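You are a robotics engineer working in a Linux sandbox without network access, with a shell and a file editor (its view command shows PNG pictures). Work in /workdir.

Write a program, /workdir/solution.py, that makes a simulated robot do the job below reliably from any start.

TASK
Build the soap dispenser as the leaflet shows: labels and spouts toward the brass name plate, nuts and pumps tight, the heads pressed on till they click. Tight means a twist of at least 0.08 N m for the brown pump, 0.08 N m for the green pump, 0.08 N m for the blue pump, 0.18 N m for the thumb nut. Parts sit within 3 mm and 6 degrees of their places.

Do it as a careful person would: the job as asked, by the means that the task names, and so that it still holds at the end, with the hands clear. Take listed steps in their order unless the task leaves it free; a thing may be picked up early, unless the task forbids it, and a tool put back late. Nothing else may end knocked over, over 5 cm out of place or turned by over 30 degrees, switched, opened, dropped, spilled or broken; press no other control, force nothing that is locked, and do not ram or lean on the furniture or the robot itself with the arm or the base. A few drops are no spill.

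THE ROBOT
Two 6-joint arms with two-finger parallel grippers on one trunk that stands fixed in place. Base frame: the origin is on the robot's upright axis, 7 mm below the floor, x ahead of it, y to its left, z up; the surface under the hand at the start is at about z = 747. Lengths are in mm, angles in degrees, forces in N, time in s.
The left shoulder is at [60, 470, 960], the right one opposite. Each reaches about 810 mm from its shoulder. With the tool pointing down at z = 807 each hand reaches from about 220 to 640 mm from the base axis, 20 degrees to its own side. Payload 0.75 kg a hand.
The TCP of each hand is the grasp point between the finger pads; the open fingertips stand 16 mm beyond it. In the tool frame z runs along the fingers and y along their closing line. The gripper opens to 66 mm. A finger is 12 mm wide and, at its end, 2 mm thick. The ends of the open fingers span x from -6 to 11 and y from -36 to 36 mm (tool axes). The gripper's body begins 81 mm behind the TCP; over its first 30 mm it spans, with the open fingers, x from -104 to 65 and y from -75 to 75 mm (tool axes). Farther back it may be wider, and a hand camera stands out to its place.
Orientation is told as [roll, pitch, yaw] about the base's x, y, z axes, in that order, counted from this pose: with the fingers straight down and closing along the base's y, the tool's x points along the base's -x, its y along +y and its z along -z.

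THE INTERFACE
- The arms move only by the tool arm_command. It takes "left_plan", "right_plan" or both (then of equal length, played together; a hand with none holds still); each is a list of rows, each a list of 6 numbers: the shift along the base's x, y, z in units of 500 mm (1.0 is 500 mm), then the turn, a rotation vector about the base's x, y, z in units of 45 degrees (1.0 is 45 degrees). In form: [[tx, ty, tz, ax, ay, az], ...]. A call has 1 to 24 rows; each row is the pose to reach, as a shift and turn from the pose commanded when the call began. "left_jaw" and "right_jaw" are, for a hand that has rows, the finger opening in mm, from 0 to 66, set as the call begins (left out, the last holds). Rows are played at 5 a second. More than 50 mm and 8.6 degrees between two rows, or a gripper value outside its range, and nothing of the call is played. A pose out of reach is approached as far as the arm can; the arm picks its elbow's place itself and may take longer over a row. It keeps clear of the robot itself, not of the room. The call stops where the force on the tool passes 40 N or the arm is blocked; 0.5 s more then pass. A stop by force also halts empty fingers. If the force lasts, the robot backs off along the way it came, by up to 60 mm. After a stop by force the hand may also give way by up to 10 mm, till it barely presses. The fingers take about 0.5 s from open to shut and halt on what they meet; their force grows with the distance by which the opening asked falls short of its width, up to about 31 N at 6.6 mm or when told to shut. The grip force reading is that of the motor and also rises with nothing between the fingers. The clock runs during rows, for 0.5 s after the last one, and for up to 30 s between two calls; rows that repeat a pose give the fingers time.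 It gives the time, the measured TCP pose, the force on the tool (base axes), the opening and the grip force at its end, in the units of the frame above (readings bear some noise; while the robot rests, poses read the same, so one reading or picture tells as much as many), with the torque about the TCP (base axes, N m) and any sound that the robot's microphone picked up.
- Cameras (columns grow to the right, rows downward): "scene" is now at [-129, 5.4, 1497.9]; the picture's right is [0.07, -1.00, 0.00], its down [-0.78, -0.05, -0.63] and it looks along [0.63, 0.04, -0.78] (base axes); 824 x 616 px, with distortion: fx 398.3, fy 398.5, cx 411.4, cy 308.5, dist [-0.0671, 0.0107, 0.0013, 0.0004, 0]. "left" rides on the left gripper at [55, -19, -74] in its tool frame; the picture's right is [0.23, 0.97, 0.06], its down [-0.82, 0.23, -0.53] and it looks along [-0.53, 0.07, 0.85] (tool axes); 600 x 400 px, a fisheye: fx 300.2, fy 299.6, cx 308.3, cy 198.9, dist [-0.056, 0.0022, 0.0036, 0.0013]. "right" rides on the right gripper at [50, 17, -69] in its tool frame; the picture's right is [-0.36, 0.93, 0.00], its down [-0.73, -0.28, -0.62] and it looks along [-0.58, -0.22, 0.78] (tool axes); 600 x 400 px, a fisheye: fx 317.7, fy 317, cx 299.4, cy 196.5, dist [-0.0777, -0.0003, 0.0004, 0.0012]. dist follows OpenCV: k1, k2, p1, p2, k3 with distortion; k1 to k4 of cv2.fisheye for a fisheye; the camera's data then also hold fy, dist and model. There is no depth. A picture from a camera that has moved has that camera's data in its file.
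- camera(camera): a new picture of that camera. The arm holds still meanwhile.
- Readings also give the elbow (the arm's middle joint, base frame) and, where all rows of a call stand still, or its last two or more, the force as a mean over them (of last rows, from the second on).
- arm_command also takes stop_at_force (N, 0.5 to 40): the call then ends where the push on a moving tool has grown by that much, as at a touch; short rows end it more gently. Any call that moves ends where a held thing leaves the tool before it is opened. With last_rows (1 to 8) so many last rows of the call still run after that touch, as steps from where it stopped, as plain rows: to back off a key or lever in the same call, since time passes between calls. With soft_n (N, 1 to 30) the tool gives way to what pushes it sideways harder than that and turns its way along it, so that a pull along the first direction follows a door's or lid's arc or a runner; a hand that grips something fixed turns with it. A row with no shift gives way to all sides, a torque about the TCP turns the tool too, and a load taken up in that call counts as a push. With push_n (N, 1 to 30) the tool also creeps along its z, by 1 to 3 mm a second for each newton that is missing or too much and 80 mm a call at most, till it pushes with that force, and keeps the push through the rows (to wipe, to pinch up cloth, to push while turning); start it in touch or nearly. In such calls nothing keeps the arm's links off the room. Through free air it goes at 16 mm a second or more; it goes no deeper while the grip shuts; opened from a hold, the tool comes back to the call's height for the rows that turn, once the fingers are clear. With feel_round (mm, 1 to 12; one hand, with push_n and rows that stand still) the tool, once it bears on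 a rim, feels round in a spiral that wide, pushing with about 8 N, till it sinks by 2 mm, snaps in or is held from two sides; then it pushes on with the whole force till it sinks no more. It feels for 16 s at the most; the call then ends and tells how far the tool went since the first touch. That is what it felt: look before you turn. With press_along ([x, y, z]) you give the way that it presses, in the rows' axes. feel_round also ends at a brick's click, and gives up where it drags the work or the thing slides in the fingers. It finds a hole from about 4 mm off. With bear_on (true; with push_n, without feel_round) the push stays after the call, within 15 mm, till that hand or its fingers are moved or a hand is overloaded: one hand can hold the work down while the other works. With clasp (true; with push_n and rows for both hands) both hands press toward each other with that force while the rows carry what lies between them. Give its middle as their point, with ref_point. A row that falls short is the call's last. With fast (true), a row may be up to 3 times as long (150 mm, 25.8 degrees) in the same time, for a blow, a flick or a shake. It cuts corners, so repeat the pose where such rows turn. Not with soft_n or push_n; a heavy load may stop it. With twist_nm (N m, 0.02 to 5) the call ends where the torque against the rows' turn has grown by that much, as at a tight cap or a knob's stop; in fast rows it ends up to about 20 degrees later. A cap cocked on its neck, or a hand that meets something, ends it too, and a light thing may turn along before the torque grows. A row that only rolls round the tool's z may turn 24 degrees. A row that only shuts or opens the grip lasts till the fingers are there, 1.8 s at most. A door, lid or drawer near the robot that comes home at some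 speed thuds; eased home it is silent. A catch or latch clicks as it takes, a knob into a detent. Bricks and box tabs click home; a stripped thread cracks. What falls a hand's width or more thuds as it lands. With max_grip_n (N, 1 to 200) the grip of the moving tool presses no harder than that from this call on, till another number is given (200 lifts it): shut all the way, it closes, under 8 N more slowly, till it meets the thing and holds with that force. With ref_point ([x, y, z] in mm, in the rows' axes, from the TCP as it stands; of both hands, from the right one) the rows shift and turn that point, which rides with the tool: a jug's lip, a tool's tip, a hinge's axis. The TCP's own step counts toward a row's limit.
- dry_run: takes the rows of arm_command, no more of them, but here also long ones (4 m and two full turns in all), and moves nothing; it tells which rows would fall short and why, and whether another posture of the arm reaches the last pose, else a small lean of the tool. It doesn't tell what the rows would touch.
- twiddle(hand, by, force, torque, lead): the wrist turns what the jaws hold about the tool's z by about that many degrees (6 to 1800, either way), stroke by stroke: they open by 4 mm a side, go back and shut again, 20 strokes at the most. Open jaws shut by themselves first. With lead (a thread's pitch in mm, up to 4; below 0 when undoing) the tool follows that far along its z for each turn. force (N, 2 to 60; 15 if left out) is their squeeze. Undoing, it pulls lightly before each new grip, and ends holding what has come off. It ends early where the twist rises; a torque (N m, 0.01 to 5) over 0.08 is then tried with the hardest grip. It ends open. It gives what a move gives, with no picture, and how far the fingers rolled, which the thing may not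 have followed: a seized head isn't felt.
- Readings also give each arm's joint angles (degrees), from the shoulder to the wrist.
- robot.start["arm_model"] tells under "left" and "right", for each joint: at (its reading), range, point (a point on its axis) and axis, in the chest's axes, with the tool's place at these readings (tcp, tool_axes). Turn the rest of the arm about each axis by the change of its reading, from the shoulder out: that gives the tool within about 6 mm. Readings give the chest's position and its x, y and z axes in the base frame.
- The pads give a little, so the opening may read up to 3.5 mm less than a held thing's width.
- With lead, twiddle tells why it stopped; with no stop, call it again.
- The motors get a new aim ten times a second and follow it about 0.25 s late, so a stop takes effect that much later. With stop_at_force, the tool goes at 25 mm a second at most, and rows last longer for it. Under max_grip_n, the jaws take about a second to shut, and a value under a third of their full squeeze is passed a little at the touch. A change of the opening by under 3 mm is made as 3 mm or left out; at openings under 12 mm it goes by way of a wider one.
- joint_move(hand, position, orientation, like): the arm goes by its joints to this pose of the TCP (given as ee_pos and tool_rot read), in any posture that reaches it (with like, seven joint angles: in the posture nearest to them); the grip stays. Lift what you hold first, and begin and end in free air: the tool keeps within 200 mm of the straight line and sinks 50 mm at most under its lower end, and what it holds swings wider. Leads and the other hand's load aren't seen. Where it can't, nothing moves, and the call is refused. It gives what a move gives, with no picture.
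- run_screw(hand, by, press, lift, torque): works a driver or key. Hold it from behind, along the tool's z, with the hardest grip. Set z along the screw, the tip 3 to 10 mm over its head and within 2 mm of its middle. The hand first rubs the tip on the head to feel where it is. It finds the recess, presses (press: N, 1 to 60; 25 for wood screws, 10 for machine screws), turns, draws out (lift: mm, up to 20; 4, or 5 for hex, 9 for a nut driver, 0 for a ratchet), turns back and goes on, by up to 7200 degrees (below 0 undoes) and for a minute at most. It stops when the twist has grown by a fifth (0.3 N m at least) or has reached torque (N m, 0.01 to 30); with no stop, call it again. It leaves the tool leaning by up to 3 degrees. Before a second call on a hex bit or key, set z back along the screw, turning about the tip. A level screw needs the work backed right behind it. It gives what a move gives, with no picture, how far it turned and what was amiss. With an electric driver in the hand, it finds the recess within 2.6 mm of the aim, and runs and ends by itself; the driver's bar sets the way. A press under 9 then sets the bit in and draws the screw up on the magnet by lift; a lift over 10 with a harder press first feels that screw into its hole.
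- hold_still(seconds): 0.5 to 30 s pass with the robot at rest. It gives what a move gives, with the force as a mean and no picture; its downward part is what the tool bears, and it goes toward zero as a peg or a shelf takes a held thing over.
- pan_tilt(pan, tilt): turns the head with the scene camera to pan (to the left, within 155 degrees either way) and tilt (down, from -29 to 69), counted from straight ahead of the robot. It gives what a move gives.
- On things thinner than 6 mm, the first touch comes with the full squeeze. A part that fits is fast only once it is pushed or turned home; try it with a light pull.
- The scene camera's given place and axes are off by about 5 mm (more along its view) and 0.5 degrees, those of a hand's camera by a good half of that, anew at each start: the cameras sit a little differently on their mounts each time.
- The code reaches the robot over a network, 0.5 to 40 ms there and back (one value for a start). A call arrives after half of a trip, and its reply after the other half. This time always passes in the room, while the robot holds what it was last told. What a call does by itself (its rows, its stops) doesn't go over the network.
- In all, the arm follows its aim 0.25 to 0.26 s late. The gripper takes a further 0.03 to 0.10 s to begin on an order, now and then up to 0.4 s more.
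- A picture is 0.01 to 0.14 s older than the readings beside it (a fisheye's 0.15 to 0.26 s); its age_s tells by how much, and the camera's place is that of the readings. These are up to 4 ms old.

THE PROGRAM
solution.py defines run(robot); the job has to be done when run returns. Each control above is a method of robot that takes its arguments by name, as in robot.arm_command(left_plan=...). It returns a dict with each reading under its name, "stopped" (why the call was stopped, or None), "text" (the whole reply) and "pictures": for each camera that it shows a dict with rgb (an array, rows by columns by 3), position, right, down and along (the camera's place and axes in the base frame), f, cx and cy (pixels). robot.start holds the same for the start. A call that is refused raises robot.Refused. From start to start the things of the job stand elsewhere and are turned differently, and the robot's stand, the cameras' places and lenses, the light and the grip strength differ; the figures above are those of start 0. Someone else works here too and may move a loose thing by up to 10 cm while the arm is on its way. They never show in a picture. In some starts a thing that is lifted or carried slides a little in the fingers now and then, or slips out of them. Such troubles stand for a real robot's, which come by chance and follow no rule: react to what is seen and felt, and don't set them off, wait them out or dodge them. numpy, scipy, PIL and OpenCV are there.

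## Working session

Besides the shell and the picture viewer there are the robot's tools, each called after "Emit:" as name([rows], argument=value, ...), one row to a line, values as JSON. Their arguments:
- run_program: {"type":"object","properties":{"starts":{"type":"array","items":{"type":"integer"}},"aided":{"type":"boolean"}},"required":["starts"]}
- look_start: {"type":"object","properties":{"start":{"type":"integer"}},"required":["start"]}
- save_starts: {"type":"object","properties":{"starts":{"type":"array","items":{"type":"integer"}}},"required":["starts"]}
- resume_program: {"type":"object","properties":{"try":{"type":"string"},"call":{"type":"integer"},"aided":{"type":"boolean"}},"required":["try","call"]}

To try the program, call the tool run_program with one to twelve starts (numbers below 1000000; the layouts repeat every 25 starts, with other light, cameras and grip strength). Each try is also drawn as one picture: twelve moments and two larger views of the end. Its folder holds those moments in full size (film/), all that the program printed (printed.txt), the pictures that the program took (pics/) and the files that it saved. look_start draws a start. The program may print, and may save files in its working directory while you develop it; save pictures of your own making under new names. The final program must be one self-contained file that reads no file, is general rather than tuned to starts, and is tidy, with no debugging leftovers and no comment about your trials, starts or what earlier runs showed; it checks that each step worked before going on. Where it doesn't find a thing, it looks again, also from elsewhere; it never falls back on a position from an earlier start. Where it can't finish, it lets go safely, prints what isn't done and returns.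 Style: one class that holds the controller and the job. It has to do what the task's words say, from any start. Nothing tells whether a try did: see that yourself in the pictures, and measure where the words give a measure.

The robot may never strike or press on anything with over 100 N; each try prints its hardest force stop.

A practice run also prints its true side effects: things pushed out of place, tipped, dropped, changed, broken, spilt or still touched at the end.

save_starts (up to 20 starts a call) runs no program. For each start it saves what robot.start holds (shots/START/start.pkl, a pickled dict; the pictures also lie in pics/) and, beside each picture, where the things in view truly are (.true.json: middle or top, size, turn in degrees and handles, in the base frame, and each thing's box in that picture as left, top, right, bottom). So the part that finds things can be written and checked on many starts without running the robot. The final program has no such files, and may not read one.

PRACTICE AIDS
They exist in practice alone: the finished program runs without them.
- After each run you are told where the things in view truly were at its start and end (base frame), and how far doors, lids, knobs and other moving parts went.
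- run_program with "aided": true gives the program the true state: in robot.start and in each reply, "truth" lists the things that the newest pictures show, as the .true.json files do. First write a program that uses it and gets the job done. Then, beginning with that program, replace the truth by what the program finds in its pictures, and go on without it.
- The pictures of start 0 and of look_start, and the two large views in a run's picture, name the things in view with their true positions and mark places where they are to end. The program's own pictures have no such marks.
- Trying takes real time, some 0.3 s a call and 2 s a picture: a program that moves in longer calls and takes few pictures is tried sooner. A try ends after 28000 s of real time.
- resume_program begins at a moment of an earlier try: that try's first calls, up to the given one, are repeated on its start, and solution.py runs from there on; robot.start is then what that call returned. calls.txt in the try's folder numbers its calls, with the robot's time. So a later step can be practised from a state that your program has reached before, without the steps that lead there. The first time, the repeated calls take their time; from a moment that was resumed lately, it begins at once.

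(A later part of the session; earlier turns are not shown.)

```bash
cd /workdir && cat src/50_state.py src/55_seeing.py
```

```text
COLOURS = dict(brown=BROWN, green=GREEN, blue=BLUE)
SLACK = np.array([0.8, 0.8, 0.8, 0.15, 0.15, 0.15])
CELL = 15
GOOD_FIT, POOR_FIT = 0.5, 0.3


class Dispenser:
    """The controller and the job."""

    def __init__(self, robot):
        self.robot, self.reading = robot, robot.start
        self.random = np.random.default_rng(0)
        self.covariance, self.frames, self.things = np.zeros((0, 0)), [], []
        self.table = self.add_frame(shift(Z * 741), (0, 0, 10, 0, 0, 0))
        self.scene = self.add_frame(ROOM, (5, 5, 8, 0.5, 0.5, 0.5), tint=None)
        self.arms = [self.add_arm(name) for name in ("left", "right")]
        top = self.arms[0].shoulder[2, 3] - 127
        self.deck = block((-400, -620, 500), (178, 620, top), BLACK).solids
        self.fixtures = np.concatenate([self.deck] + [
            placed(rod(0, -130, 20, 95, BLACK).solids, arm.shoulder) for arm in self.arms])
        self.cells = grid(range(185, 800, CELL), range(-690, 640, CELL), [0])
        self.unseen, self.bare = np.ones(len(self.cells)), np.zeros(len(self.cells))
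        self.ceiling = 210
        lying = turn(Y, 90)
        self.leaflet = self.add_thing("leaflet", make_leaflet(), LABEL)
        self.base = self.add_thing("base", make_base(), SLATE, symmetry=2)
        self.stand = self.add_thing("pump stand", make_stand(), WOOD)
        self.bar = self.add_thing("lock bar", make_bar(), PALE,
                                  [ROOM, shift(Z * 14)], symmetry=2)
        self.bottles = [self.add_thing(f"{name} bottle", make_bottle(paint), paint,
                                       [ROOM, shift(Z * 23.1) @ lying], symmetry=4)
                        for name, paint in COLOURS.items()]
        self.pumps = [self.add_thing(f"{name} pump", make_pump(paint), paint,
                                     [shift(Z * 16.1) @ lying])
                      for name, paint in COLOURS.items()]
        self.heads = [self.add_thing(f"{name} head", make_head(paint), paint)
                      for name, paint in COLOURS.items()]
        self.nuts = [self.add_thing(f"{name} nut", make_nut(), BRASS)
                     for name in ("first", "second")]

    # What is known, and how well

    def add_slot(self, sigma):
        slot = len(self.covariance) + np.arange(6)
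        self.covariance = np.pad(self.covariance, (0, 6))
        self.covariance[slot, slot] = np.square(sigma)
        return slot

    def add_frame(self, pose, sigma, **more):
        self.frames.append(Record(pose=pose, slot=self.add_slot(sigma), **more))
        return self.frames[-1]

    def add_arm(self, name):
        shoulder = shift(np.add(self.reading["chest position"],
                                self.reading["arm_model"][name]["point"][1]))
        view = make_view(self.reading["pictures"][name])
        mount = invert(self.read_tool(name)) @ view.pose
        arm = Record(name=name, shoulder=shoulder, lag=np.zeros(6), load=None, parked=False,
                     view=view, stiction=np.ones(6), bias=np.zeros(6),
                     slot=self.add_slot((1, 0.7, 0.8, 2.5, 2.5, 2.5)),
                     root=self.add_frame(shoulder, (5, 5, 2.5, 0.3, 0.3, 0)),
                     slack=self.add_frame(ROOM, SLACK),
                     camera=self.add_frame(mount, (2.5, 2.5, 3, 0.35, 0.35, 0.35), tint=None))
        arm.joints = inverse(invert(shoulder) @ self.read_tool(name))
        arm.fingers = self.add_frame(ROOM, np.zeros(6), name=name, paint=BLACK, hand=arm,
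                                     mounted=False)
        return arm

    def add_thing(self, name, body, paint, rests=(ROOM,), symmetry=1):
        self.things.append(self.add_frame(
            ROOM, np.zeros(6), name=name, kind=name.split()[-1], shape=body, paint=paint,
            rests=np.array(rests), votes=np.zeros(symmetry), found=False, hand=None, mounted=False,
            fit=0, doubted=False, grips=GRIPS.get(name.split()[-1])))
        return self.things[-1]

    def read_tool(self, name):
        pose = shift(self.reading[f"{name}_ee_pos"])
        angles = self.reading[f"{name}_tool_rot"]
        pose[:3, :3] = Rotation.from_euler("xyz", angles, degrees=True).as_matrix()
        return pose @ DOWN

    def opening(self, arm):
        return self.reading[f"{arm.name}_opening"]

    def tool(self, arm):
        """Where the tool truly is."""
        return arm.root.pose @ forward(arm.joints + arm.bias)[2] @ arm.slack.pose

    def parent(self, thing):
        """The frame that holds a thing's pose: a tool, the base or the room."""
        return self.tool(thing.hand) if thing.hand else self.base.pose if thing.mounted else ROOM

    def pose(self, thing):
        return self.parent(thing) @ thing.pose

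    def known(self):
        return [thing for thing in self.things if thing.found]

    def loosen(self, frame, sigma):
        self.covariance[frame.slot, frame.slot] += np.square(sigma)

    def assume(self, thing, pose, sigma, hand=None, under=None):
        """Starts the estimate of a thing afresh: in a hand, or on what is under it."""
        thing.pose, thing.hand, thing.found, thing.doubted = pose, hand, True, False
        link = np.eye(len(self.covariance))
        link[thing.slot] = 0
        if under:
            link[np.ix_(thing.slot, under.slot)] = leverage(ROOM, under.pose, pose[:3, 3])
        self.covariance = link @ self.covariance @ link.T
        self.loosen(thing, sigma)

    def correct(self, step):
        for frame in self.frames:
            frame.pose = nudge(frame.pose, step[frame.slot])
        for arm in self.arms:
            arm.bias = arm.bias + step[arm.slot]

    def call(self, control, **arguments):
        """Runs a control. An arm's small unmodelled errors change as it travels."""
        self.reading = getattr(self.robot, control)(**arguments)
        for arm in self.arms:
            joints = inverse(invert(arm.shoulder) @ self.read_tool(arm.name))
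            kept = np.exp(-length(joints - arm.joints) / 60 - 0.03)
            arm.joints, slot = joints, arm.slack.slot
            arm.slack.pose = nudge(ROOM, gap(arm.slack.pose, ROOM) * kept)
            self.covariance[slot] *= kept
            self.covariance[:, slot] *= kept
            self.loosen(arm.slack, SLACK * np.sqrt(1 - kept ** 2))
        return self.reading

    # Seeing

    def snap(self, arm):
        """A new picture from an arm's camera, or from the scene camera if there is no arm."""
        name = arm.name if arm else "scene"
        view = make_view(self.robot.camera(camera=name)["pictures"][name])
        view.arm, view.given = arm, view.pose
        self.aim(view)
        self.screen(view)
        camera = arm.camera if arm else self.scene
        spots = grid(range(230, 720, 14), range(-520, 520, 14), [self.table.pose[2, 3]])
        spots = spots[inside(view, project(view, spots))]
        spots = spots[~hidden(self.screens(view), view.pose[:3, 3], spots)]
        if len(spots) > 40 or camera.tint is None:
            tint = tints(sample(view.image, project(view, spots)))
            camera.tint = np.median(tint[tint[:, 2] >= np.percentile(tint[:, 2], 40)], 0)
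        appraise(view, camera.tint)
        return view

    def aim(self, view):
        arm = view.arm
        view.pose = self.tool(arm) @ arm.camera.pose if arm else view.given @ self.scene.pose

    def screen(self, view):
        for arm in self.arms:
            arm.fingers.shape = join(*[moved(body, shift(Y * side * self.opening(arm) / 2))
                                       for side, body in FINGERS.items()])
        view.solids = {thing.name: placed(thing.shape.solids, self.pose(thing), 0.7)
                       for thing in self.known() + [arm.fingers for arm in self.arms]}
        view.solids["deck"] = self.deck

    def screens(self, view, thing=None):
        return np.concatenate([solids for name, solids in view.solids.items()
                               if not thing or name != thing.name])

    def sensitivity(self, view, thing):
        """The step of a thing against the camera, for each error in the estimate."""
        matrix, arm, pivot = np.zeros((6, len(self.covariance))), view.arm, self.pose(thing)[:3, 3]
        matrix[:, thing.slot] = leverage(self.parent(thing), thing.pose, pivot)
        if thing.mounted:
            matrix[:, self.base.slot] = leverage(ROOM, self.base.pose, pivot)
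        if not arm:
            matrix[:, self.scene.slot] = -leverage(view.given, self.scene.pose, pivot)
            return matrix
        tool = self.tool(arm)
        matrix[:, arm.camera.slot] = -leverage(tool, arm.camera.pose, pivot)
        if not thing.hand:
            joints = arm.joints + arm.bias
            lever = leverage(arm.root.pose, forward(joints)[2], pivot)
            matrix[:, arm.slot] = -lever @ jacobian(joints)
            matrix[:, arm.root.slot] = -leverage(ROOM, arm.root.pose, pivot)
            matrix[:, arm.slack.slot] = -leverage(tool, arm.slack.pose, pivot)
        return matrix

    def look(self, arm=None):
        """Takes a picture, follows the known things in it and seeks those that are missing."""
        view = self.snap(arm)
        if arm and not arm.load and self.opening(arm) > 15:
            self.follow(view, arm.fingers)
        sizes = {}
        for thing in self.known():
            thing.fit = 0
            if thing.hand in (None, arm):
                part = visible(view, thing.shape, self.pose(thing), self.screens(view, thing))
                sizes[thing.name] = trace(view, part.edges, self.pose(thing))[3].sum()
        for thing in sorted(self.known(), key=lambda thing: -sizes.get(thing.name, 0)):
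            if sizes.get(thing.name, 0) > 8:
                self.judge(view, thing, self.follow(view, thing))
        for thing in self.things:
            if not thing.hand and not thing.mounted and (thing.doubted or not thing.found):
                self.seek(view, thing)
        cells = carry(self.table.pose, self.cells)
        quality = sight(view, self.screens(view), cells, Z)
        self.unseen *= 1 - 0.9 * quality
        self.bare += quality * sample(view.paints[TABLE], project(view, cells))
        self.note("look", view)
        return view

    def follow(self, view, thing):
        """Fits a thing near where it is expected. A good fit goes into the estimate."""
        pose, screens = self.pose(thing), self.screens(view, thing)
        matrix = self.sensitivity(view, thing)
        doubt = matrix @ self.covariance @ matrix.T + 0.4 ** 2 * np.eye(6)
        sighting = fit_edges(view, thing.shape, pose, pose, doubt, screens)
        spread = np.sqrt(np.trace(doubt[:3, :3])) / length(pose[:3, 3] - view.pose[:3, 3])
        if len(sighting.part.edges) and (sighting.fit < 0.65 or spread * view.focal[0] > 6):
            doubt += np.diag([2.5, 2.5, 1, 1, 1, 3]) ** 2
            jitter, part = np.linalg.cholesky(doubt).T, thinned(sighting.part, 120)
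            seeds = nudge(pose, self.random.normal(0, 1.2, (400, 6)) @ jitter)
            best = climb(lambda poses: likeness(view, part, thing.paint, poses), seeds,
                         jitter / 2, self.random)
            other = fit_edges(view, thing.shape, best, pose, doubt, screens)
            if other.fit > sighting.fit + 0.05:
                sighting = other
        sighting.fit *= sighting.share > 0.2 or length(gap(sighting.pose, pose)) < 4
        if sighting.fit > GOOD_FIT:
            self.absorb(view, thing, sighting)
        elif np.trace(doubt[:3, :3]) > 12 ** 2 or colouring(view, sighting.part, pose, BLACK) > -0.5:
            sighting.share = 0
        return sighting

    def absorb(self, view, thing, sighting):
        """The filter's update. A thing that is far from where it should be has been moved."""
        weights, force = edge_pull(view, sighting.part.edges, sighting.pose, 1)
        relative, offset = invert(view.pose) @ sighting.pose, np.zeros(len(self.covariance))
        for _ in range(4):
            matrix = self.sensitivity(view, thing)
            miss = gap(view.pose @ relative, self.pose(thing)) + matrix @ offset
            doubt = matrix @ self.covariance @ matrix.T
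            damping = np.linalg.inv(np.eye(6) + weights @ doubt)
            pull = damping @ (force + weights @ miss)
            if not offset.any() and pull @ doubt @ pull > 20 and thing.paint != BLACK:
                self.note("jump", thing, sighting.pose, pull @ doubt @ pull, *miss)
                self.loosen(thing, np.kron(np.eye(2), abs(self.parent(thing)[:3, :3].T))
                            @ abs(miss) * 2)
                continue
            step = self.covariance @ matrix.T @ pull
            self.correct(step - offset)
            self.aim(view)
            offset = step
        link = matrix @ self.covariance
        self.covariance -= link.T @ (damping @ weights + weights @ damping.T) / 2 @ link
        self.screen(view)

    def judge(self, view, thing, sighting):
        """Notes how well a thing suits the picture, and which way its label or plate faces."""
        thing.fit = sighting.fit
        if thing.fit < POOR_FIT and sighting.share > 0.6:
            thing.doubted = True
        if thing.fit > GOOD_FIT:
            thing.doubted = False
            turns = turn(Z, np.arange(len(thing.votes)) * 360 / len(thing.votes))
            thing.votes += [marking(view, thing.shape, thing.paint, self.pose(thing) @ spin,
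                                    self.screens(view, thing)) for spin in turns]
            best = thing.votes.argmax()
            thing.pose, thing.votes = thing.pose @ turns[best], np.roll(thing.votes, -best)

    def seek(self, view, thing):
        """Searches the table in the picture for a thing."""
        others = [other for other in self.known() if other is not thing and not other.doubted]
        blanked = blank(view, [(other.shape, self.pose(other), other.paint) for other in others
                               if other.paint in (thing.paint, *PAINTS[thing.paint][2])])
        screens = np.concatenate([self.deck] + [view.solids[other.name] for other in others])
        middle = thing.shape.skin[thing.shape.skin[:, 7] == thing.paint, :3].mean(0)
        size = length(thing.shape.skin[:, :3] - middle).mean()
        jitter = np.diag([2 + size / 10, 2 + size / 10, 0, 0, 0, min(500 / size, 30)])
        coarse = moved(thinned(thing.shape, 130), shift(-middle))
        rests = self.table.pose @ (thing.rests if thing.found else thing.rests[[-(thing is self.bar)]])
        yaws = (-120, -60) if thing is self.leaflet else (0, 360)
        seeds = guesses(blanked, thing, rests, yaws, screens, self.random) @ shift(middle)
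        sightings = []
        while len(seeds) > 20 and len(sightings) < 3:
            pose = climb(lambda poses: likeness(blanked, coarse, thing.paint, poses)
                         * in_area(poses[..., :3, 3]), seeds, jitter, self.random)
            seeds = seeds[length(seeds[:, :3, 3] - pose[:3, 3]) > 20 + size]
            pose = pose @ shift(-middle)
            sighting = fit_edges(blanked, thing.shape, pose, pose, np.diag([5, 5, 3, 1, 1, 5]) ** 2,
                                 self.screens(view, thing))
            sighting.start, sighting.fit = pose, sighting.fit * min(0.5 + sighting.share, 1)
            self.note("seek", thing, pose, sighting.fit, sighting.share)
            sightings.append(sighting)
            if sighting.fit > 0.7:
                break
        best = max(sightings, key=lambda sighting: sighting.fit, default=None)
        if best and best.fit > GOOD_FIT and best.share > 0.4:
            self.assume(thing, best.start, (30, 30, 0.3, 0.2, 0.2, 15), under=self.table)
            thing.votes[:] = 0
            self.absorb(view, thing, best)
            self.judge(view, thing, best)

    def note(self, *what):
        pass
```

```bash
cd /workdir && cat src/60_moving.py src/65_finding.py src/70_handling.py
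```

```text
    # Moving. Paths are lists of joint angles as the arm reads them.

    def solve(self, arm, poses):
        return inverse(invert(arm.root.pose) @ poses @ invert(arm.slack.pose)) - arm.bias

    def obstacles(self, *but):
        """The solids of the room and of the things in it. The table's top comes first."""
        return np.concatenate([placed(TABLE_TOP, self.table.pose), self.fixtures]
                              + [placed(thing.shape.solids, self.pose(thing))
                                 for thing in self.known()
                                 if not thing.hand and all(thing is not other for other in but)])

    def room(self, arm, path, balls, solids):
        """The free distance round the forearm and the hand's balls, at each posture."""
        elbow, wrist, tool = forward(path + arm.bias)
        forearm = carry(arm.root.pose, np.linspace(wrist, elbow, 5, axis=-2))
        points = np.concatenate([carry(arm.root.pose @ tool, balls[:, :3]), forearm], -2)
        return np.min(clearance(solids, points) - np.r_[balls[:, 3], [40] * 5], -1)

    def band(self, arm, joints):
        return friction(joints)[0] * arm.stiction

    def play(self, arm, path, jaw=None, force=None, **options):
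        """Runs a path and tells whether it was stopped.

        The rows aim past each joint's dead band, and past its give under the force.
        """
        start, lag, plan = commanded(arm.joints, arm.lag), arm.lag, [np.zeros(6)]
        for before, joints in zip([arm.joints, *path], path):
            band = self.band(arm, joints)
            moves = abs(joints - before) > 0.02
            lag = np.where(moves, np.sign(joints - before) * band, np.clip(lag, -band, band))
            if force is not None:
                lag = GIVE * np.degrees(force @ jacobian(joints)[:3]) / 1000
            step = gap(commanded(joints, lag), start)
            count = int(max(length((step - plan[-1]).reshape(2, 3)) / (47, 8.1))) + 1
            plan += list(np.linspace(plan[-1], step, count + 1)[1:])
        if jaw is not None:
            options[f"{arm.name}_jaw"] = float(jaw)
        return self.send(arm, plan[1:], path[-1] + lag, **options)

    def send(self, arm, steps, aim, **options):
        """Plays steps from the commanded pose, which end with the joints aimed at these angles."""
        plan = np.array([*steps[:23], steps[:24][-1]]) / np.repeat([500, 45], 3)
        reply = self.call("arm_command", **{f"{arm.name}_plan": plan.tolist()}, **options)
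        stopped = bool(reply["stopped"]) or "out of reach" in reply["text"] or len(steps) > 24
        arm.lag = -friction(arm.joints)[1] * bool(reply["stopped"]) if stopped else aim - arm.joints
        return stopped

    def roll(self, arm, angle, pace=23, pitch=0, **options):
        """Turns the wrist alone to an angle, following a thread. Tells whether it was stopped."""
        start, by = commanded(arm.joints, arm.lag), angle - arm.joints[5] - arm.lag[5]
        step = np.r_[start[:3, 2] * pitch / 360, start[:3, 2]] * by
        aim = inverse(nudge(start, step)) - friction(arm.joints)[1]
        steps = np.linspace(0 * step, step, int(abs(by) / pace) + 2)[1:]
        return self.send(arm, steps, aim, **options)

    def swing(self, arm, path, jaw=None):
        """Runs a path through free air. What the joints fall short shows their friction."""
        before = arm.lag / self.band(arm, arm.joints)
        if self.play(arm, path, jaw):
            raise RuntimeError(f"the {arm.name} arm was stopped: {self.reading['stopped']}")
        band, short = self.band(arm, arm.joints), path[-1] - arm.joints
        change = (arm.lag - short) / band - np.clip(before, -1, 1)
        if length(path[-1] - path[0]) < 15 and abs(before[1]) < 1.5:
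            learnt = 0.5 * short * change / (change ** 2 + 1) / np.maximum(band, 0.5)
            arm.stiction = np.clip(arm.stiction * np.exp(np.clip(learnt, -0.2, 0.2)), 0.6, 2.2)
        arm.lag = np.clip(arm.lag, -band, band)

    def stay(self, arm, rows=1, **options):
        """Holds the commanded pose, while the fingers or a push do their work."""
        options[f"{arm.name}_plan"] = [[0.0] * 6] * rows
        return self.call("arm_command", **options)

    def jaw(self, arm, opening, **options):
        self.stay(arm, 3, **{f"{arm.name}_jaw": float(opening)}, **options)

    def line(self, arm, goal, pace=20):
        """A straight path to a tool pose, with so many mm to a row."""
        step = gap(goal, self.tool(arm))
        count = int(np.clip(max(length(step[:3]) / pace, length(step[3:]) / 5) + 1, 1, 20))
        path = self.solve(arm, nudge(self.tool(arm), np.linspace(0 * step, step, count + 1)[1:]))
        if headroom(path).min() < -8:
            raise RuntimeError(f"the {arm.name} hand can't reach its goal")
        return path

    def glide(self, arm, goal, pace=20):
        self.swing(arm, self.line(arm, goal, pace))

    def trim(self, arm, goal, tip=ROOM):
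        """Corrects a small sideways miss of a point of the tool without the sticky shoulder."""
        joints, weights = arm.joints + arm.bias, np.array([1, 1, 0.2, 0.7, 0.7, 1.5])
        here = self.tool(arm) @ tip
        rates = leverage(arm.root.pose, forward(joints)[2], here[:3, 3]) @ jacobian(joints)
        rates = rates * weights[:, None] * (1, 0, 1, 1, 1, 1)
        step = np.linalg.solve(rates.T @ rates + 0.3 * np.eye(6),
                               rates.T @ (gap(goal @ tip, here) * weights))
        self.swing(arm, [arm.joints + step * (abs(step) > 0.02)])

    def settle(self, arm, goal, tolerance=1.0, pace=20):
        """Brings the tool to a pose in free air, creeping up on it against the friction."""
        for _ in range(6):
            miss = gap(goal, self.tool(arm))
            if abs(miss[2]) > 1 + tolerance or length(miss) > 5:
                self.glide(arm, goal, pace)
            elif max(length(miss[:2]), length(miss[3:])) > tolerance:
                self.trim(arm, goal)
            else:
                break

    def route(self, arm, goal, jaw):
        """A path to a posture that keeps the arm and its load clear of everything."""
        balls, solids = hand_balls(max(jaw, self.opening(arm))), self.obstacles()
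        if arm.load:
            balls = np.r_[balls, hull(arm.load, arm.load.pose)]
        ends = np.array([arm.joints, goal])
        spare, best, found = self.room(arm, ends, balls, solids), None, 0
        for attempt in range(300):
            raising = self.random.uniform(0, min(4 * attempt, 40), (2, 1))
            vias = ends + raising * (0, -1, 0.3, 0, 0.7, 0)
            vias += self.random.normal(0, min(attempt / 6, 15), (2, 6)) * (0.5, 0, 1, 0.5, 0.7, 1)
            path = through(np.r_[ends[:1], np.clip(vias, LOWEST, HIGHEST), ends[1:]])
            places = forward(path)[2][:, :3, 3]
            needed = np.min(spare[:, None] - 2 + length(places - places[[0, -1], None]) / 5, 0)
            lack = np.max(np.minimum(needed, 35) - self.room(arm, path, balls, solids))
            cost = len(path) + 10 * max(lack, 0)
            if not best or cost < best.cost:
                best = Record(path=path[1:], cost=cost, lack=lack)
            found += lack <= 0
            if found > 3 or (found and not attempt):
                break
        if best.lack > 8:
            raise RuntimeError(f"no free way for the {arm.name} hand")
        return best.path

    def travel(self, arm, goal, jaw=None):
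        """Takes an arm to a posture, after parking the other one."""
        for other in self.arms:
            if other is not arm and not other.parked:
                self.park(other)
        arm.parked = False
        self.follow_route(arm, goal, jaw)

    def follow_route(self, arm, goal, jaw):
        path = self.route(arm, goal, jaw or 0)
        for piece in np.array_split(path, len(path) // 17 + 1):
            self.swing(arm, piece, jaw)

    def park(self, arm):
        side = np.sign(arm.shoulder[1, 3])
        self.follow_route(arm, inverse(shift((200, 50 * side, 100)) @ DOWN), None)
        arm.parked = True

    # Finding things

    def inspect(self, points, normals, weights, arm=None, distance=(200, 340), choices=40):
        """Looks from where a hand's camera best sees these points of a surface."""
        count, solids, options = 600, self.obstacles(), []
        for arm in [arm] if arm else self.arms:
            targets = self.random.choice(points, count, p=weights / weights.sum())
            lean, tilt, spin = self.random.uniform((-35, -15, -150), (35, 70, 150), (count, 3)).T
            poses = (turn(Z, heading(targets - arm.shoulder[:3, 3])) @ turn(X, lean)
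                     @ turn(Y, -tilt) @ DOWN @ turn(Z, spin))
            eyes = poses @ arm.camera.pose @ shift(Z * self.random.uniform(*distance, (count, 1)))
            poses = shift(targets - eyes[:, :3, 3]) @ poses
            path, balls = self.solve(arm, poses), hand_balls(self.opening(arm))
            fine = (headroom(path) > 8) & (poses[:, 2, 3] > self.table.pose[2, 3] + self.ceiling)
            path, poses = path[fine][:choices], poses[fine][:choices]
            if not len(path):
                continue
            for joints, pose, room in zip(path, poses, self.room(arm, path, balls, solids)):
                arm.view.pose = pose @ arm.camera.pose
                screens = np.r_[solids, placed(arm.fingers.shape.solids, pose)]
                gain = weights @ sight(arm.view, screens, points, normals) * (room > 30)
                effort = 1 + length(joints - arm.joints) / 600 + 0.3 * arm.parked
                options.append(Record(arm=arm, joints=joints, worth=gain / effort))
        best = max(options, key=lambda option: option.worth, default=None)
        if best and best.worth > 0:
            self.travel(best.arm, best.joints)
            self.look(best.arm)

    def overview(self):
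        for arm in self.arms:
            if not arm.parked:
                self.park(arm)
        self.look()

    def scan(self, weights, arm=None, choices=40):
        """Looks at the table where it hasn't been seen well."""
        weights = weights * (self.unseen + 1e-3) * (self.bare > -0.3) + 1e-9
        chosen = self.random.choice(len(weights), 500, p=weights / weights.sum())
        points = carry(self.table.pose, self.cells[chosen] + 10 * Z)
        self.inspect(points, Z, np.ones(len(points)), arm, choices=choices)

    def survey(self):
        """Finds everything, and teaches the filter each arm's errors from a few postures."""
        self.call("pan_tilt", pan=0, tilt=52)
        self.overview()
        for arm in self.arms:
            for _ in range(6):
                points = np.array([thing.pose[:3, 3] + 40 * Z for thing in self.known()
                                   if not thing.doubted] + [(400, 0, 800)])
                self.inspect(points, Z, np.exp(-length(points - arm.shoulder[:3, 3]) / 300), arm,
                             (240, 380), choices=4)
                self.ceiling -= 8
        self.ceiling = 70

    def find(self, thing):
        """Looks for a thing until it is seen: first where it was, then farther and farther off."""
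        if thing.found and thing.doubted:
            self.unseen[:] = 1
        for attempt in range(16):
            if thing.found and not thing.doubted:
                return
            if attempt % 5 == thing.found:
                self.overview()
            else:
                centre = thing.pose[:2, 3] if thing.found else (420, 0)
                radius = 100 + 40 * attempt if thing.found else 600
                self.scan(np.exp(-(length(self.cells[:, :2] - centre) / radius) ** 2))
        raise LookupError(f"the {thing.name} is nowhere to be seen")

    def read_mark(self, thing):
        """Looks at the side where the label or plate should be, till that is beyond doubt."""
        for attempt in range(8):
            if thing.votes[0] - thing.votes[1:].max(initial=0 if attempt < 3 else -np.inf) > 100:
                return
            self.find(thing)
            mark = moved(shape(skin=[thing.shape.skin[np.isin(thing.shape.skin[:, 7], MARKS)]]),
                         thing.pose).skin
            self.inspect(mark[:, :3] + 2 * mark[:, 3:6], mark[:, 3:6], mark[:, 6])
        raise LookupError(f"the front of the {thing.name} can't be made out")

    # Picking up and putting down

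    def footing(self, points):
        """The evidence that there is bare table under these points."""
        corner, size = self.cells[0, :2], self.cells[-1, :2] - self.cells[0, :2]
        row, column = np.moveaxis(np.clip(points[..., :2] - corner, 0, size) / CELL + 0.5, -1, 0)
        return self.bare.reshape(-1, int(size[1] / CELL) + 1)[row.astype(int), column.astype(int)]

    def effort(self, arm, tools):
        tilt = slant(-tools[..., :3, 2])
        return strain(self.solve(arm, tools)) + np.where(tilt > 76, np.inf, (tilt / 50) ** 2)

    def way(self, arm, thing, pose, grip, rise=0):
        """The shifts that lead out from a grip on a thing at this pose, and their risk.

        With a rise, the thing is in the dispenser and the way leads that far straight up.
        """
        tool, balls, others = pose @ grip.pose, hand_balls(grip.jaw), self.obstacles(thing)
        solids = np.r_[others[1:], placed(thing.shape.solids, pose)]
        start = self.solve(arm, tool[None])
        if min(self.room(arm, start, balls, part)[0] for part in (others[:1], solids)) < 0:
            return None
        flat = [unit(axis * (1, 1, 0)) for axis in (-tool[:3, 2], pose[:3, 2], -pose[:3, 2])]
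        steps, ways = np.array([0, 0.12, 0.3, 0.5, 0.75, 1]), []
        for rank, out in enumerate([rise * Z] if rise else [70 * Z, -80 * tool[:3, 2]]
                                   + [size * axis for size in (70, 150) for axis in flat]):
            shifts = np.outer(steps, out) + np.outer(steps > 0, 12 * Z) * (rank > 1)
            path = self.solve(arm, shift(shifts) @ tool)
            if headroom(path).min() < 0:
                continue
            room = self.room(arm, path, balls, solids)
            if not rise:
                load = self.room(arm, path, hull(thing, invert(grip.pose)), others[1:])
                room = np.minimum(room, load + 6 * (steps < 0.2))
            if room.min() > 0 and room[-1] > 4:
                ways.append(Record(shifts=shifts, risk=rank / 5 + 3 * np.exp(-room / 3).max()))
                if room.min() > 4:
                    break
        return min(ways, key=lambda way: way.risk, default=None)

    def plan(self, thing, goals, grips, costs=0, rise=0):
        """The easiest move of a thing to one of the goals: an arm, a grip and both ways."""
        poses = np.array([grip.pose for grip in grips])
        moves, ways_in = [], {}
        for arm in self.arms:
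            taking = (self.effort(arm, self.pose(thing) @ poses) + [grip.cost for grip in grips]
                      + self.random.uniform(0, 0.2, len(grips)) + 0.2 * arm.parked)
            if thing.hand:
                taking = np.full(len(grips), 0 if thing.hand is arm else np.inf)
            usable = np.flatnonzero(np.isfinite(taking))
            totals = (taking[usable] + self.effort(arm, goals[:, None] @ poses[usable])
                      + np.reshape(costs, (-1, 1)))
            trials = 0
            for goal, column in zip(*np.unravel_index(np.argsort(totals, None), totals.shape)):
                total, grip, key = totals[goal, column], grips[usable[column]], (arm.name, column)
                if trials > 60 or total + 0.3 >= min([move.cost for move in moves] + [np.inf]):
                    break
                if key not in ways_in:
                    ways_in[key] = (Record(risk=0) if thing.hand
                                    else self.way(arm, thing, thing.pose, grip))
                if ways_in[key]:
                    trials += 1
                    way_out = self.way(arm, thing, goals[goal], grip, rise)
                    if way_out:
                        trials += 5
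                        moves.append(Record(
                            arm=arm, grip=grip, goal=goals[goal], way_in=ways_in[key],
                            way_out=way_out, cost=total + ways_in[key].risk + way_out.risk))
        return min(moves, key=lambda move: move.cost, default=None)

    def free_spots(self, thing, keep_off=()):
        """Resting poses on bare table, and how crowded each one is."""
        cells = self.cells[(self.bare > 0.3) & (self.cells[:, 0] < 600)
                           & (abs(self.cells[:, 1]) < 560)]
        spots = (self.table.pose @ shift(self.random.choice(cells, 1500))
                 @ turn(Z, self.random.uniform(0, 360, 1500)) @ thing.rests[0])
        points = carry(spots, hull(thing, ROOM)[::2, :3])
        room = clearance(np.concatenate([self.obstacles(thing)[1:], *keep_off]), points).min(-1)
        fine = (room > 22) & (self.footing(points).min(-1) > 0) & (points[..., 0].min(-1) > 225)
        return spots[fine], 3 * np.exp(-room[fine] / 30)

    def plan_relay(self, thing, goals):
        """A move to a spot on the table from which the thing is easier to mount."""
        spots, costs = self.free_spots(thing)
        poses = np.array([grip.pose for grip in thing.grips if grip.final])
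        onward = np.min([self.effort(arm, spots[:, None] @ poses)
                         + self.effort(arm, goals[:, None] @ poses).min(0)
                         for arm in self.arms], (0, 2))
        costs += np.minimum(onward, 15 + length(spots[:, :2, 3] - (280, 0)) / 20)
        costs += length(spots[:, :3, 3] - self.pose(thing)[:3, 3]) / 500
        costs += self.random.uniform(0, 0.5, len(costs))
        return self.plan(thing, spots, thing.grips, costs)

    def confirm(self, arm, thing, planned):
        """Looks whether a thing still is where a move was planned for."""
        self.look(arm)
        change = gap(thing.pose, planned)
        if thing.doubted or length(change[:3]) > 15 or length(change[3:]) > 15:
            raise RuntimeError(f"the {thing.name} isn't where it was")

    def pick(self, thing, move):
        arm, grip, shifts, planned = move.arm, move.grip, move.way_in.shifts, thing.pose
        self.travel(arm, self.solve(arm, shift(shifts[-1]) @ planned @ grip.pose), grip.jaw)
        self.confirm(arm, thing, planned)
        self.settle(arm, shift(shifts[2]) @ thing.pose @ grip.pose, 2)
        self.confirm(arm, thing, planned)
        self.settle(arm, thing.pose @ grip.pose, 1.2, 8)
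        held = invert(self.tool(arm)) @ thing.pose
        self.jaw(arm, 0)
        self.note("gripped", thing, self.opening(arm), gap(held, invert(grip.pose)))
        if abs(self.opening(arm) + 1 - grip.width) > 5:
            self.jaw(arm, grip.jaw)
            self.glide(arm, shift(shifts[-1]) @ self.tool(arm))
            thing.doubted = True
            raise RuntimeError(f"the grip missed the {thing.name}")
        held[1, 3] = invert(grip.pose)[1, 3]
        self.assume(thing, held, (1.5, 1.5, 1.5, 3, 4, 3), hand=arm)
        arm.load, arm.grip, start = thing, grip, self.tool(arm)
        for offset in shifts[[1, -1]]:
            self.glide(arm, shift(offset) @ start, 12)

    def holding(self, arm, pose):
        """The tool pose that brings the arm's load to this pose."""
        return pose @ invert(arm.load.pose)

    def release(self, arm, pose, sigma, under):
        thing, arm.load = arm.load, None
        self.jaw(arm, arm.grip.jaw)
        self.assume(thing, pose, sigma, under=under)

    def put_down(self, thing, move):
        arm, shifts = move.arm, move.way_out.shifts
        self.travel(arm, self.solve(arm, self.holding(arm, shift(shifts[-1]) @ move.goal)))
        self.look(arm)
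        self.settle(arm, self.holding(arm, shift(shifts[1]) @ move.goal), 2)
        self.play(arm, self.line(arm, self.holding(arm, shift(-Z) @ move.goal), 3))
        start = self.tool(arm)
        self.release(arm, move.goal, (3, 3, 0.3, 0.2, 0.2, 5), self.table)
        self.glide(arm, shift(shifts[-1]) @ start)
        self.look(arm)
```

```bash
cd /workdir && cat dev/wrap.py ex/common.py ex/survey.py ex/e6.py ex/e8.py dev/util.py
```

```text
# ---- development wrapper (not part of the final program)
import sys, pickle, time, os, traceback
sys.path.insert(0, '/workdir/dev')
np.set_printoptions(precision=1, suppress=True, linewidth=200)


class Counter:
    def __init__(s, robot, n=0):
        s.r, s.n, s.start, s.Refused, s.truth, s.log = robot, n, robot.start, robot.Refused, {}, []
        s.keep(robot.start)

    def keep(s, o):
        s.seen = o.get('truth', [])
        for t in s.seen:
            key = t['name']
            if 'nut' in key:
                old = [k for k in s.truth if 'nut' in k]
                old.sort(key=lambda k: length(np.subtract(s.truth[k]['centre'], t['centre'])))
                key = 'nut%d' % len(old) if not old or (len(old) < 2 and length(np.subtract(s.truth[old[0]]['centre'], t['centre'])) > 20) else old[0]
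            s.truth[key] = t

    def __getattr__(s, name):
        if name.startswith('__'): raise AttributeError(name)
        def f(**k):
            o = getattr(s.r, name)(**k); s.n += 1; s.keep(o)
            s.log.append((s.n, name, {a: b for a, b in k.items()}, {a: b for a, b in o.items() if a != 'pictures'}))
            if o.get('stopped'): print(f'[{s.n}] {name} stopped:', o['stopped'])
            snd = [l for l in o.get('text', '').split('\n') if 'sound' in l or 'heard' in l]
            if snd: print(f'[{s.n}]', *snd)
            return o
        return f


class Dev(Dispenser):
    def say(s, *a):
        print(f'[{s.robot.n}]', *[np.round(x, 1) if isinstance(x, (float, np.floating)) else x for x in a])

    def note(s, w, *a):
        import util
        if w == 'look':
            v = a[0]; nm = v.arm.name if v.arm else 'scene'
            os.makedirs('o', exist_ok=True)
            cv2.imwrite(f'o/{s.robot.n:04d}.jpg', util.overlay(s, v, 1.5), [cv2.IMWRITE_JPEG_QUALITY, 85])
            s.say(nm, ' '.join(f"{util.short(t)}{'?' * t.doubted}{t.fit * 100:.0f}" for t in s.known() if t.fit or t.doubted))
        elif w == 'seek':
            if a[2] > .4: s.say('  seek', a[0].name, a[1][:3, 3].round(), round(a[2], 2), round(a[3], 2))
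        elif w == 'jump':
            s.say('  jump', a[0].name, np.array(a[2:]))
        else:
            s.say(w, *[x.name if hasattr(x, 'name') else x for x in a])

    def report(s):
        import util
        m, med, E = util.compare(s, list(s.robot.truth.values()))
        s.say('errors', m, 'median', med, ' '.join(f'{util.short(t)}{e}' for t, e in E if abs(e).max() > 2.5))

    def save(s, name):
        r, s.robot = s.robot, None
        rd, s.reading = s.reading, {k: v for k, v in s.reading.items() if k not in ('pictures', 'truth')}
        pickle.dump((r.n, r.truth, vars(s)), open(f'{name}.pkl', 'wb'))
        s.robot, s.reading = r, rd
        s.say('checkpoint', name)


def run(robot):
    t0 = time.time(); out, sys.stdout = sys.stdout, open('dev.txt', 'w', buffering=1)
    if RESUME:
        n, truth, state = pickle.load(open(RESUME, 'rb'))
        d = Dev.__new__(Dev); vars(d).update(state); d.robot = Counter(robot, n); d.robot.truth = truth
        for a in d.arms: vars(a).setdefault('stiction',np.ones(6))
        for t in d.things: t.grips = GRIPS.get(t.kind)
    else:
        d = Dev(Counter(robot)); pickle.dump(robot.start, open('start.pkl', 'wb'))
    try:
        experiment(d)
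    except Exception:
        traceback.print_exc(file=sys.stdout); d.save('crash')
    pickle.dump(d.robot.log, open('log.pkl', 'wb'))
    print('calls', d.robot.n, 'real', round(time.time() - t0), 'sim', d.reading['t'], 'cpu', round(time.process_time())); sys.stdout = out
def bring(d,t,goals,rise):
    for k in range(4):
        d.find(t)
        m=d.plan(t,goals,[g for g in t.grips if g.final],rise=rise)
        if m:
            d.say('direct',t.name,m.arm.name,m.cost,d.solve(m.arm,t.pose@m.grip.pose),d.solve(m.arm,m.goal@m.grip.pose)); d.pick(t,m); return m
        m=d.plan_relay(t,goals); d.say('relay',t.name,m.arm.name,m.cost,m.goal[:3,3],d.solve(m.arm,t.pose@m.grip.pose))
        d.pick(t,m); d.put_down(t,m)
def tr(d,name):
    return [(t['centre'],t['yaw'],t['tilt']) for t in d.robot.seen if t['name']==name]
def state(d,a,txt=''):
    r=d.reading; d.say(txt,'t',r['t'],'F',r[a.name+'_force'],'T',r[a.name+'_wrist_torque'],'open',r[a.name+'_opening'])
def extra(d):
    d.say([l for l in d.reading['text'].split('\n') if not l.startswith(('left','right','chest','head','t:'))])
def align(d,a,t,target,h,off=(0,0),tol=.4,tip=0):
    goal=lambda hh: d.holding(a,shift((*off,hh))@target())
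    d.settle(a,goal(h+10),2); d.look(a)
    d.glide(a,goal(h+3),3)
    for i in range(6):
        miss=gap(d.pose(t)@shift(Z*tip),shift((*off,h+3))@target()@shift(Z*tip))
        if i and length(miss[:2])<tol: break
        if miss[2]>2: d.glide(a,goal(h+3),3)
        else: d.trim(a,goal(h+3),t.pose@shift(Z*tip))
        d.look(a)
    d.say('aligned',i,gap(d.pose(t),target()),a.stiction)
def lower(d,a,t,target,h,off=(0,0),pace=2):
    d.play(a,d.line(a,d.holding(a,shift((*off,h))@target()),pace)); d.say('lowered to',h,gap(d.pose(t),target()),d.reading[a.name+'_force'])
    return gap(d.pose(t),target())[2]
def feed(d,a,t,target,entry,off=(0,0),tip=0,tol=.8):
    goal=lambda hh: d.holding(a,shift((*off,entry+hh))@target())
    miss=lambda: gap(d.pose(t)@shift(Z*tip),shift((*off,entry))@target()@shift(Z*tip))
    d.settle(a,goal(20),3); M=[]
    for i in range(9):
        d.look(a); m=miss(); M.append(m[:3])
        if m[2]<5.5 and length(m[:2])<tol: break
        if m[2]<4: d.trim(a,goal(m[2]),t.pose@shift(Z*tip))
        else: d.glide(a,goal(max(m[2]*.55,2.5)),3)
    d.say('fed',*[m.round(1) for m in M],miss()[3:],a.stiction)
def hover(d,t,goals,rise):
    m=bring(d,t,goals,rise); a=m.arm
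    d.travel(a,d.solve(a,d.holding(a,shift(m.way_out.shifts[-1])@m.goal))); d.look(a)
    seat=invert(d.base.pose)@m.goal
    return a,seat
def leave(d,a,t,seat,name,pose=None):
    d.release(a,d.base.pose@seat if pose is None else pose,(1,1,1,1,1,1.5),d.base); t.seat=seat
    d.glide(a,shift(Z*30)@d.tool(a),6); d.settle(a,shift(Z*30)@d.tool(a),3); d.look(a); d.say('left at',gap(d.pose(t),d.base.pose@seat),tr(d,name),tr(d,'dispenser base'))
def twist(d,a):
    return round(float(np.dot(d.reading[a.name+'_wrist_torque'],d.read_tool(a.name)[:3,2])),3)
def upright(d,a,pose,height):
    """tool pose over the axis of pose, with the present spin"""
    goal=pose@shift(Z*(height+11))
    return goal@turn(Z,heading((invert(goal)@d.tool(a))[:3,1])-90)@DOWN
def experiment(d):
    d.survey(); d.report()
    for t in d.things:
        try: d.find(t)
        except LookupError as e: print(e)
    for t in [d.base]+d.bottles: d.read_mark(t); d.say('  mark',t.name,t.votes)
    d.report(); d.say([a.bias for a in d.arms]); d.save('survey')
def experiment(d):
    a=d.arms[0]; t=a.load; seat=shift((-116,0,113.5)); target=lambda:d.base.pose@seat
    d.say(a.joints,gap(d.pose(t),target()),d.tool(a)[:3,2].round(3).tolist()); state(d,a)
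    h=6.8
    for k in range(12):
        q=a.joints[5]
        st=d.roll(a,160,pitch=1,twist_nm=0.2); h-=(a.joints[5]-q)/360
        d.say('fwd',st,a.joints,gap(d.tool(a),upright(d,a,target(),h+8)),twist(d,a),d.opening(a),d.reading['left_force'])
        if st and h<2: break
        d.jaw(a,38)
        if k==0:
            a.load=None; d.assume(t,target()@shift(Z*h),(.3,.3,1,.3,.3,1),under=d.base); t.seat=seat
        d.roll(a,-160)
        d.loosen(t,(0,0,1,0,0,0))
        d.look(a); d.say('  h',h,gap(d.pose(t),target()),tr(d,'thumb nut')[:1],tr(d,'dispenser base'))
        d.say('  back',gap(d.tool(a),upright(d,a,target(),h+8)),twist(d,a))
        d.settle(a,upright(d,a,target(),h+8),1,3)
        d.jaw(a,0,max_grip_n=14)
        d.say('  shut',gap(d.tool(a),upright(d,a,target(),h+8)),twist(d,a),d.opening(a))
        if abs(d.opening(a)-25)>3: return
        if h<2: d.save('nut_near%d'%k)
    d.save('nut_tight')
def experiment(d):
    a=d.arms[0]; t=d.nuts[0]
    def rep(w): d.say(w,round(a.joints[5],1),'lag',round(a.lag[5],1),'tw',int(1000*twist(d,a)),(invert(d.tool(a))@t.pose)[:3,3],d.opening(a),tr(d,'thumb nut')[:1],tr(d,'dispenser base')[0][0])
    d.jaw(a,0,max_grip_n=200); rep('grip')
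    st=d.roll(a,160,14,1,twist_nm=0.1); rep('run')
    for k in range(8):
        d.roll(a,a.joints[5]+a.lag[5]+1.5,2); rep('step')
        if -twist(d,a)>.25: break
    d.jaw(a,38); rep('open')
    d.glide(a,shift(Z*50)@d.tool(a),10); d.look(a)
    t=d.pumps[2]
    a,seat=hover(d,t,d.base.pose@shift((62,0,120))@turn(Z,np.arange(0,360,15.)),135)
    d.save('pump_hover')
    d.say(gap(t.pose,invert(a.grip.pose)),slant(-d.tool(a)[:3,2]),tr(d,'blue pump'))
    b=d.bottles[2]
    target=lambda: shift(carry(b.pose,Z*108)-carry(d.base.pose,seat[:3,3]))@d.base.pose@seat
    feed(d,a,t,target,111.5,tip=-97.5,tol=2.5); d.say(tr(d,'blue pump'))
    d.glide(a,d.holding(a,shift(Z*70)@target()),8); d.look(a)
    feed(d,a,t,target,28,tol=1.2); d.say(tr(d,'blue pump'))
    d.save('pump_in')
    for h in (18,14,11,8,5):
        lower(d,a,t,target,h); d.look(a); d.say('then',gap(d.pose(t),target()),tr(d,'blue pump'),tr(d,'blue bottle'))
        if d.reading[a.name+'_force'][2]>12: break
    d.save('pump_on')
import sys; sys.path.insert(0,'/workdir')
from main import *
import pickle,json,os,glob,time
np.set_printoptions(precision=2,suppress=True,linewidth=200)
def rtool(o,h):
    T=shift(o[h+'_ee_pos']); T[:3,:3]=Rotation.from_euler('xyz',o[h+'_tool_rot'],degrees=True).as_matrix(); return T@DOWN
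def kind_of(n):
    for k,v in [('base','base'),('bottle','bottle'),('lock','bar'),('nut','nut'),('head','head'),('stand','stand'),('pump','pump'),('rest','rest'),('leaflet','leaflet')]:
        if k in n: return v
def colour_of(n): return {'brown':BROWN,'green':GREEN,'blue':BLUE}.get(n.split()[0])
def true_pose(t,yaw=None):
    k=kind_of(t['name']); c=np.array(t['centre']); z=c[2]-t['size'][2]/2; yaw=t['yaw'] if yaw is None else yaw
    if k=='pump' and t['tilt']>45: return shift(c)@turn(Z,yaw)@turn(Y,90)@shift(Z*31)
    if k=='pump': return shift(c+Z*31)
    return shift([c[0],c[1],z])@turn(Z,yaw)@shift(Y*11.5*(k=='head'))
def shot_truth(i):
    out={}
    for c in ['scene','left','right']:
        for t in json.load(open(f'/workdir/shots/{i}/pics/000_{c}.true.json'))['things']:
            if kind_of(t['name']): out[(t['name'],tuple(t['centre']))]=t
    return list(out.values())
def shape_of(t):
    k=kind_of(t['name']); c=colour_of(t['name'])
    return dict(base=make_base,bar=make_bar,stand=make_stand,nut=make_nut,bottle=lambda:make_bottle(c),pump=lambda:make_pump(c),head=lambda:make_head(c),leaflet=make_leaflet)[k]()
PAL=np.array([(150,190,210),(255,255,255),(255,0,255),(110,80,80),(0,0,0),(0,255,255),(0,140,255),(0,0,180),(0,180,0),(255,60,0)],np.uint8)
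def paintmap(v):
    im=PAL[np.where(v.paints[TABLE]>0,0,v.paints.argmax(0))]; im[(v.paints[BROWN]>0)&(v.paints[WOOD]>0)]=(80,80,255); im[v.paints.max(0)<=0]=(128,128,128); return im
def overlay(d,v,S=1.5,gamma=.75):
    im=cv2.resize((255*(v.image[...,::-1]/255)**gamma).astype(np.uint8),None,fx=S,fy=S,interpolation=cv2.INTER_CUBIC)
    for t in d.known():
        P=d.pose(t); b=visible(v,t.shape,P,d.screens(v,t))
        if not len(b.edges): continue
        uv=trace(v,b.edges,P)[1]
        for p in uv: cv2.circle(im,tuple(((p+.5)*S*16-8).astype(int)),12,(0,0,255) if t.doubted else (0,255,255),-1,cv2.LINE_AA,4)
        cv2.putText(im,f'{t.fit:.2f}',tuple((uv.min(0)*S).astype(int)),0,.4,(255,0,255))
    return im
def compare(d,truth,shiftz=True):
    out=[]; E=[]
    for t in d.things:
        c=[u for u in truth if kind_of(u['name'])==t.kind and (t.kind=='nut' or colour_of(u['name']) in(None,t.paint))]
        if not c: continue
        if not t.found: out.append(f'{t.name}:MISSING'); continue
        P=d.pose(t); c.sort(key=lambda u:length(np.array(u['centre'])-P[:3,3])); u=c[0]
        if t.kind=='pump': e=np.r_[carry(P,-31*Z)-u['centre'],0]
        elif t.kind=='leaflet': e=np.r_[carry(P,[0,96.5,132.5])-u['centre'],(heading(P[:3,0])-u['yaw']+180)%360-180]
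        else:
            g=gap(P,true_pose(u)); m={'nut':1e-9,'bar':180,'stand':180}.get(t.kind,360); e=np.r_[g[:3],(g[5]+m/2)%m-m/2]
        E.append((t,e))
    med=np.median([e[:3] for t,e in E],0) if E else 0
    return out,med,[(t,e-np.r_[med,0]) for t,e in E]
def short(t):
    w=t.name.split(); return {'brown':'r','green':'g','blue':'b','first':'1','second':'2'}.get(w[0],'')+{'bottle':'B','pump':'P','head':'H','nut':'N','leaflet':'lf','base':'base','stand':'st','bar':'bar'}[w[-1]]+':'
def load(path):
    n,truth,state=pickle.load(open(path if path[0]=='/' else f'/workdir/runs/{path}','rb'))
    d=Dispenser.__new__(Dispenser); vars(d).update(state)
    for t in d.things: t.grips=GRIPS.get(t.kind)
    return d,truth
def topmap(d,path='/workdir/v/a.png',extra=(),S=.8):
    W,H=int(1500*S),int(900*S); im=np.full((H,W,3),255,np.uint8)
    px=lambda p:(int((750-p[1])*S),int((900-p[0])*S))
    for c,b in zip(d.cells,d.bare): cv2.circle(im,px(c),int(7*S),(200,235,245) if b>.3 else (200,200,200) if b<-.3 else (245,245,245),-1)
    for a in d.arms: cv2.circle(im,px(a.shoulder[:3,3]),int(555*S),(0,200,0)); cv2.circle(im,px(a.shoulder[:3,3]),8,(0,0,0),-1); cv2.circle(im,px(d.tool(a)[:3,3]),6,(0,0,255),2)
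    for t in d.known():
        P=d.pose(t); sk=t.shape.skin; pts=carry(P,sk[:,:3])
        for i in np.argsort(pts[:,2]): cv2.circle(im,px(pts[i]),2,[int(v) for v in PAL[int(sk[i,7])]*.9],-1)
        cv2.putText(im,short(t),px(P[:3,3]),0,.4,(0,0,0))
    for p in extra: cv2.circle(im,px(p),2,(0,0,255),-1)
    cv2.imwrite(path,im)
def picture(f):
    p=json.load(open(f[:-3]+'json')); p['rgb']=cv2.imread(f)[...,::-1].copy(); return p
class Replay:
    """serves the logged replies and pictures of a run"""
    def __init__(s,run):
        s.log=pickle.load(open(f'/workdir/runs/{run}/log.pkl','rb')); s.pics=sorted(f for f in glob.glob(f'/workdir/runs/{run}/pics/*.png') if '/000_' not in f)
        s.pics.sort(key=lambda f:int(os.path.basename(f).split('_')[0]))
        n=int(run.split('start')[1]); f=f'/workdir/runs/{run}/start.pkl'
        s.start=pickle.load(open(f if os.path.exists(f) else f'/workdir/shots/{n}/start.pkl','rb')); s.i=s.j=0
    def __getattr__(s,name):
        def f(**k):
            n,nm,kk,o=s.log[s.i]; s.i+=1
            if nm=='camera': o=dict(o,pictures={kk['camera']:picture(s.pics[s.j])}); s.j+=1
            return o
        return f
def replay(run,cls=Dispenser,d=None,upto=1e9):
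    r=Replay(run)
    if d is None: d=cls(r)
    d.robot=r
    while r.i<len(r.log) and r.log[r.i][0]<=upto:
        n,nm,k,o=r.log[r.i]; r.n=n
        if nm=='camera': d.look({a.name:a for a in d.arms}.get(k['camera']))
        else: d.call(nm)
    return d
```

```bash
cd /workdir && ls runs | tail -25 && ls runs/024_start0 runs/024_start0/film && cat runs/024_start0/dev.txt | tail -40
```

```text
018_start0
019_start0
020_start0
021_start0
022_start0
023_start0
024_start0
025_start1
025_start2
025_start3
025_start4
025_start5
025_start6
026_start10
026_start11
026_start12
026_start13
026_start14
026_start15
026_start16
026_start17
026_start6
026_start7
026_start8
026_start9
runs/024_start0:
calls.txt
crash.pkl
film
film.png
log.pkl
o
pics
printed.txt
solution.py

runs/024_start0/film:
00_590s.png
01_590s.png
02_590s.png
03_590s.png
04_590s.png
05_590s.png
06_609s.png
07_609s.png
08_609s.png
09_609s.png
10_609s.png
11_609s.pngcat: runs/024_start0/dev.txt: No such file or directory
```

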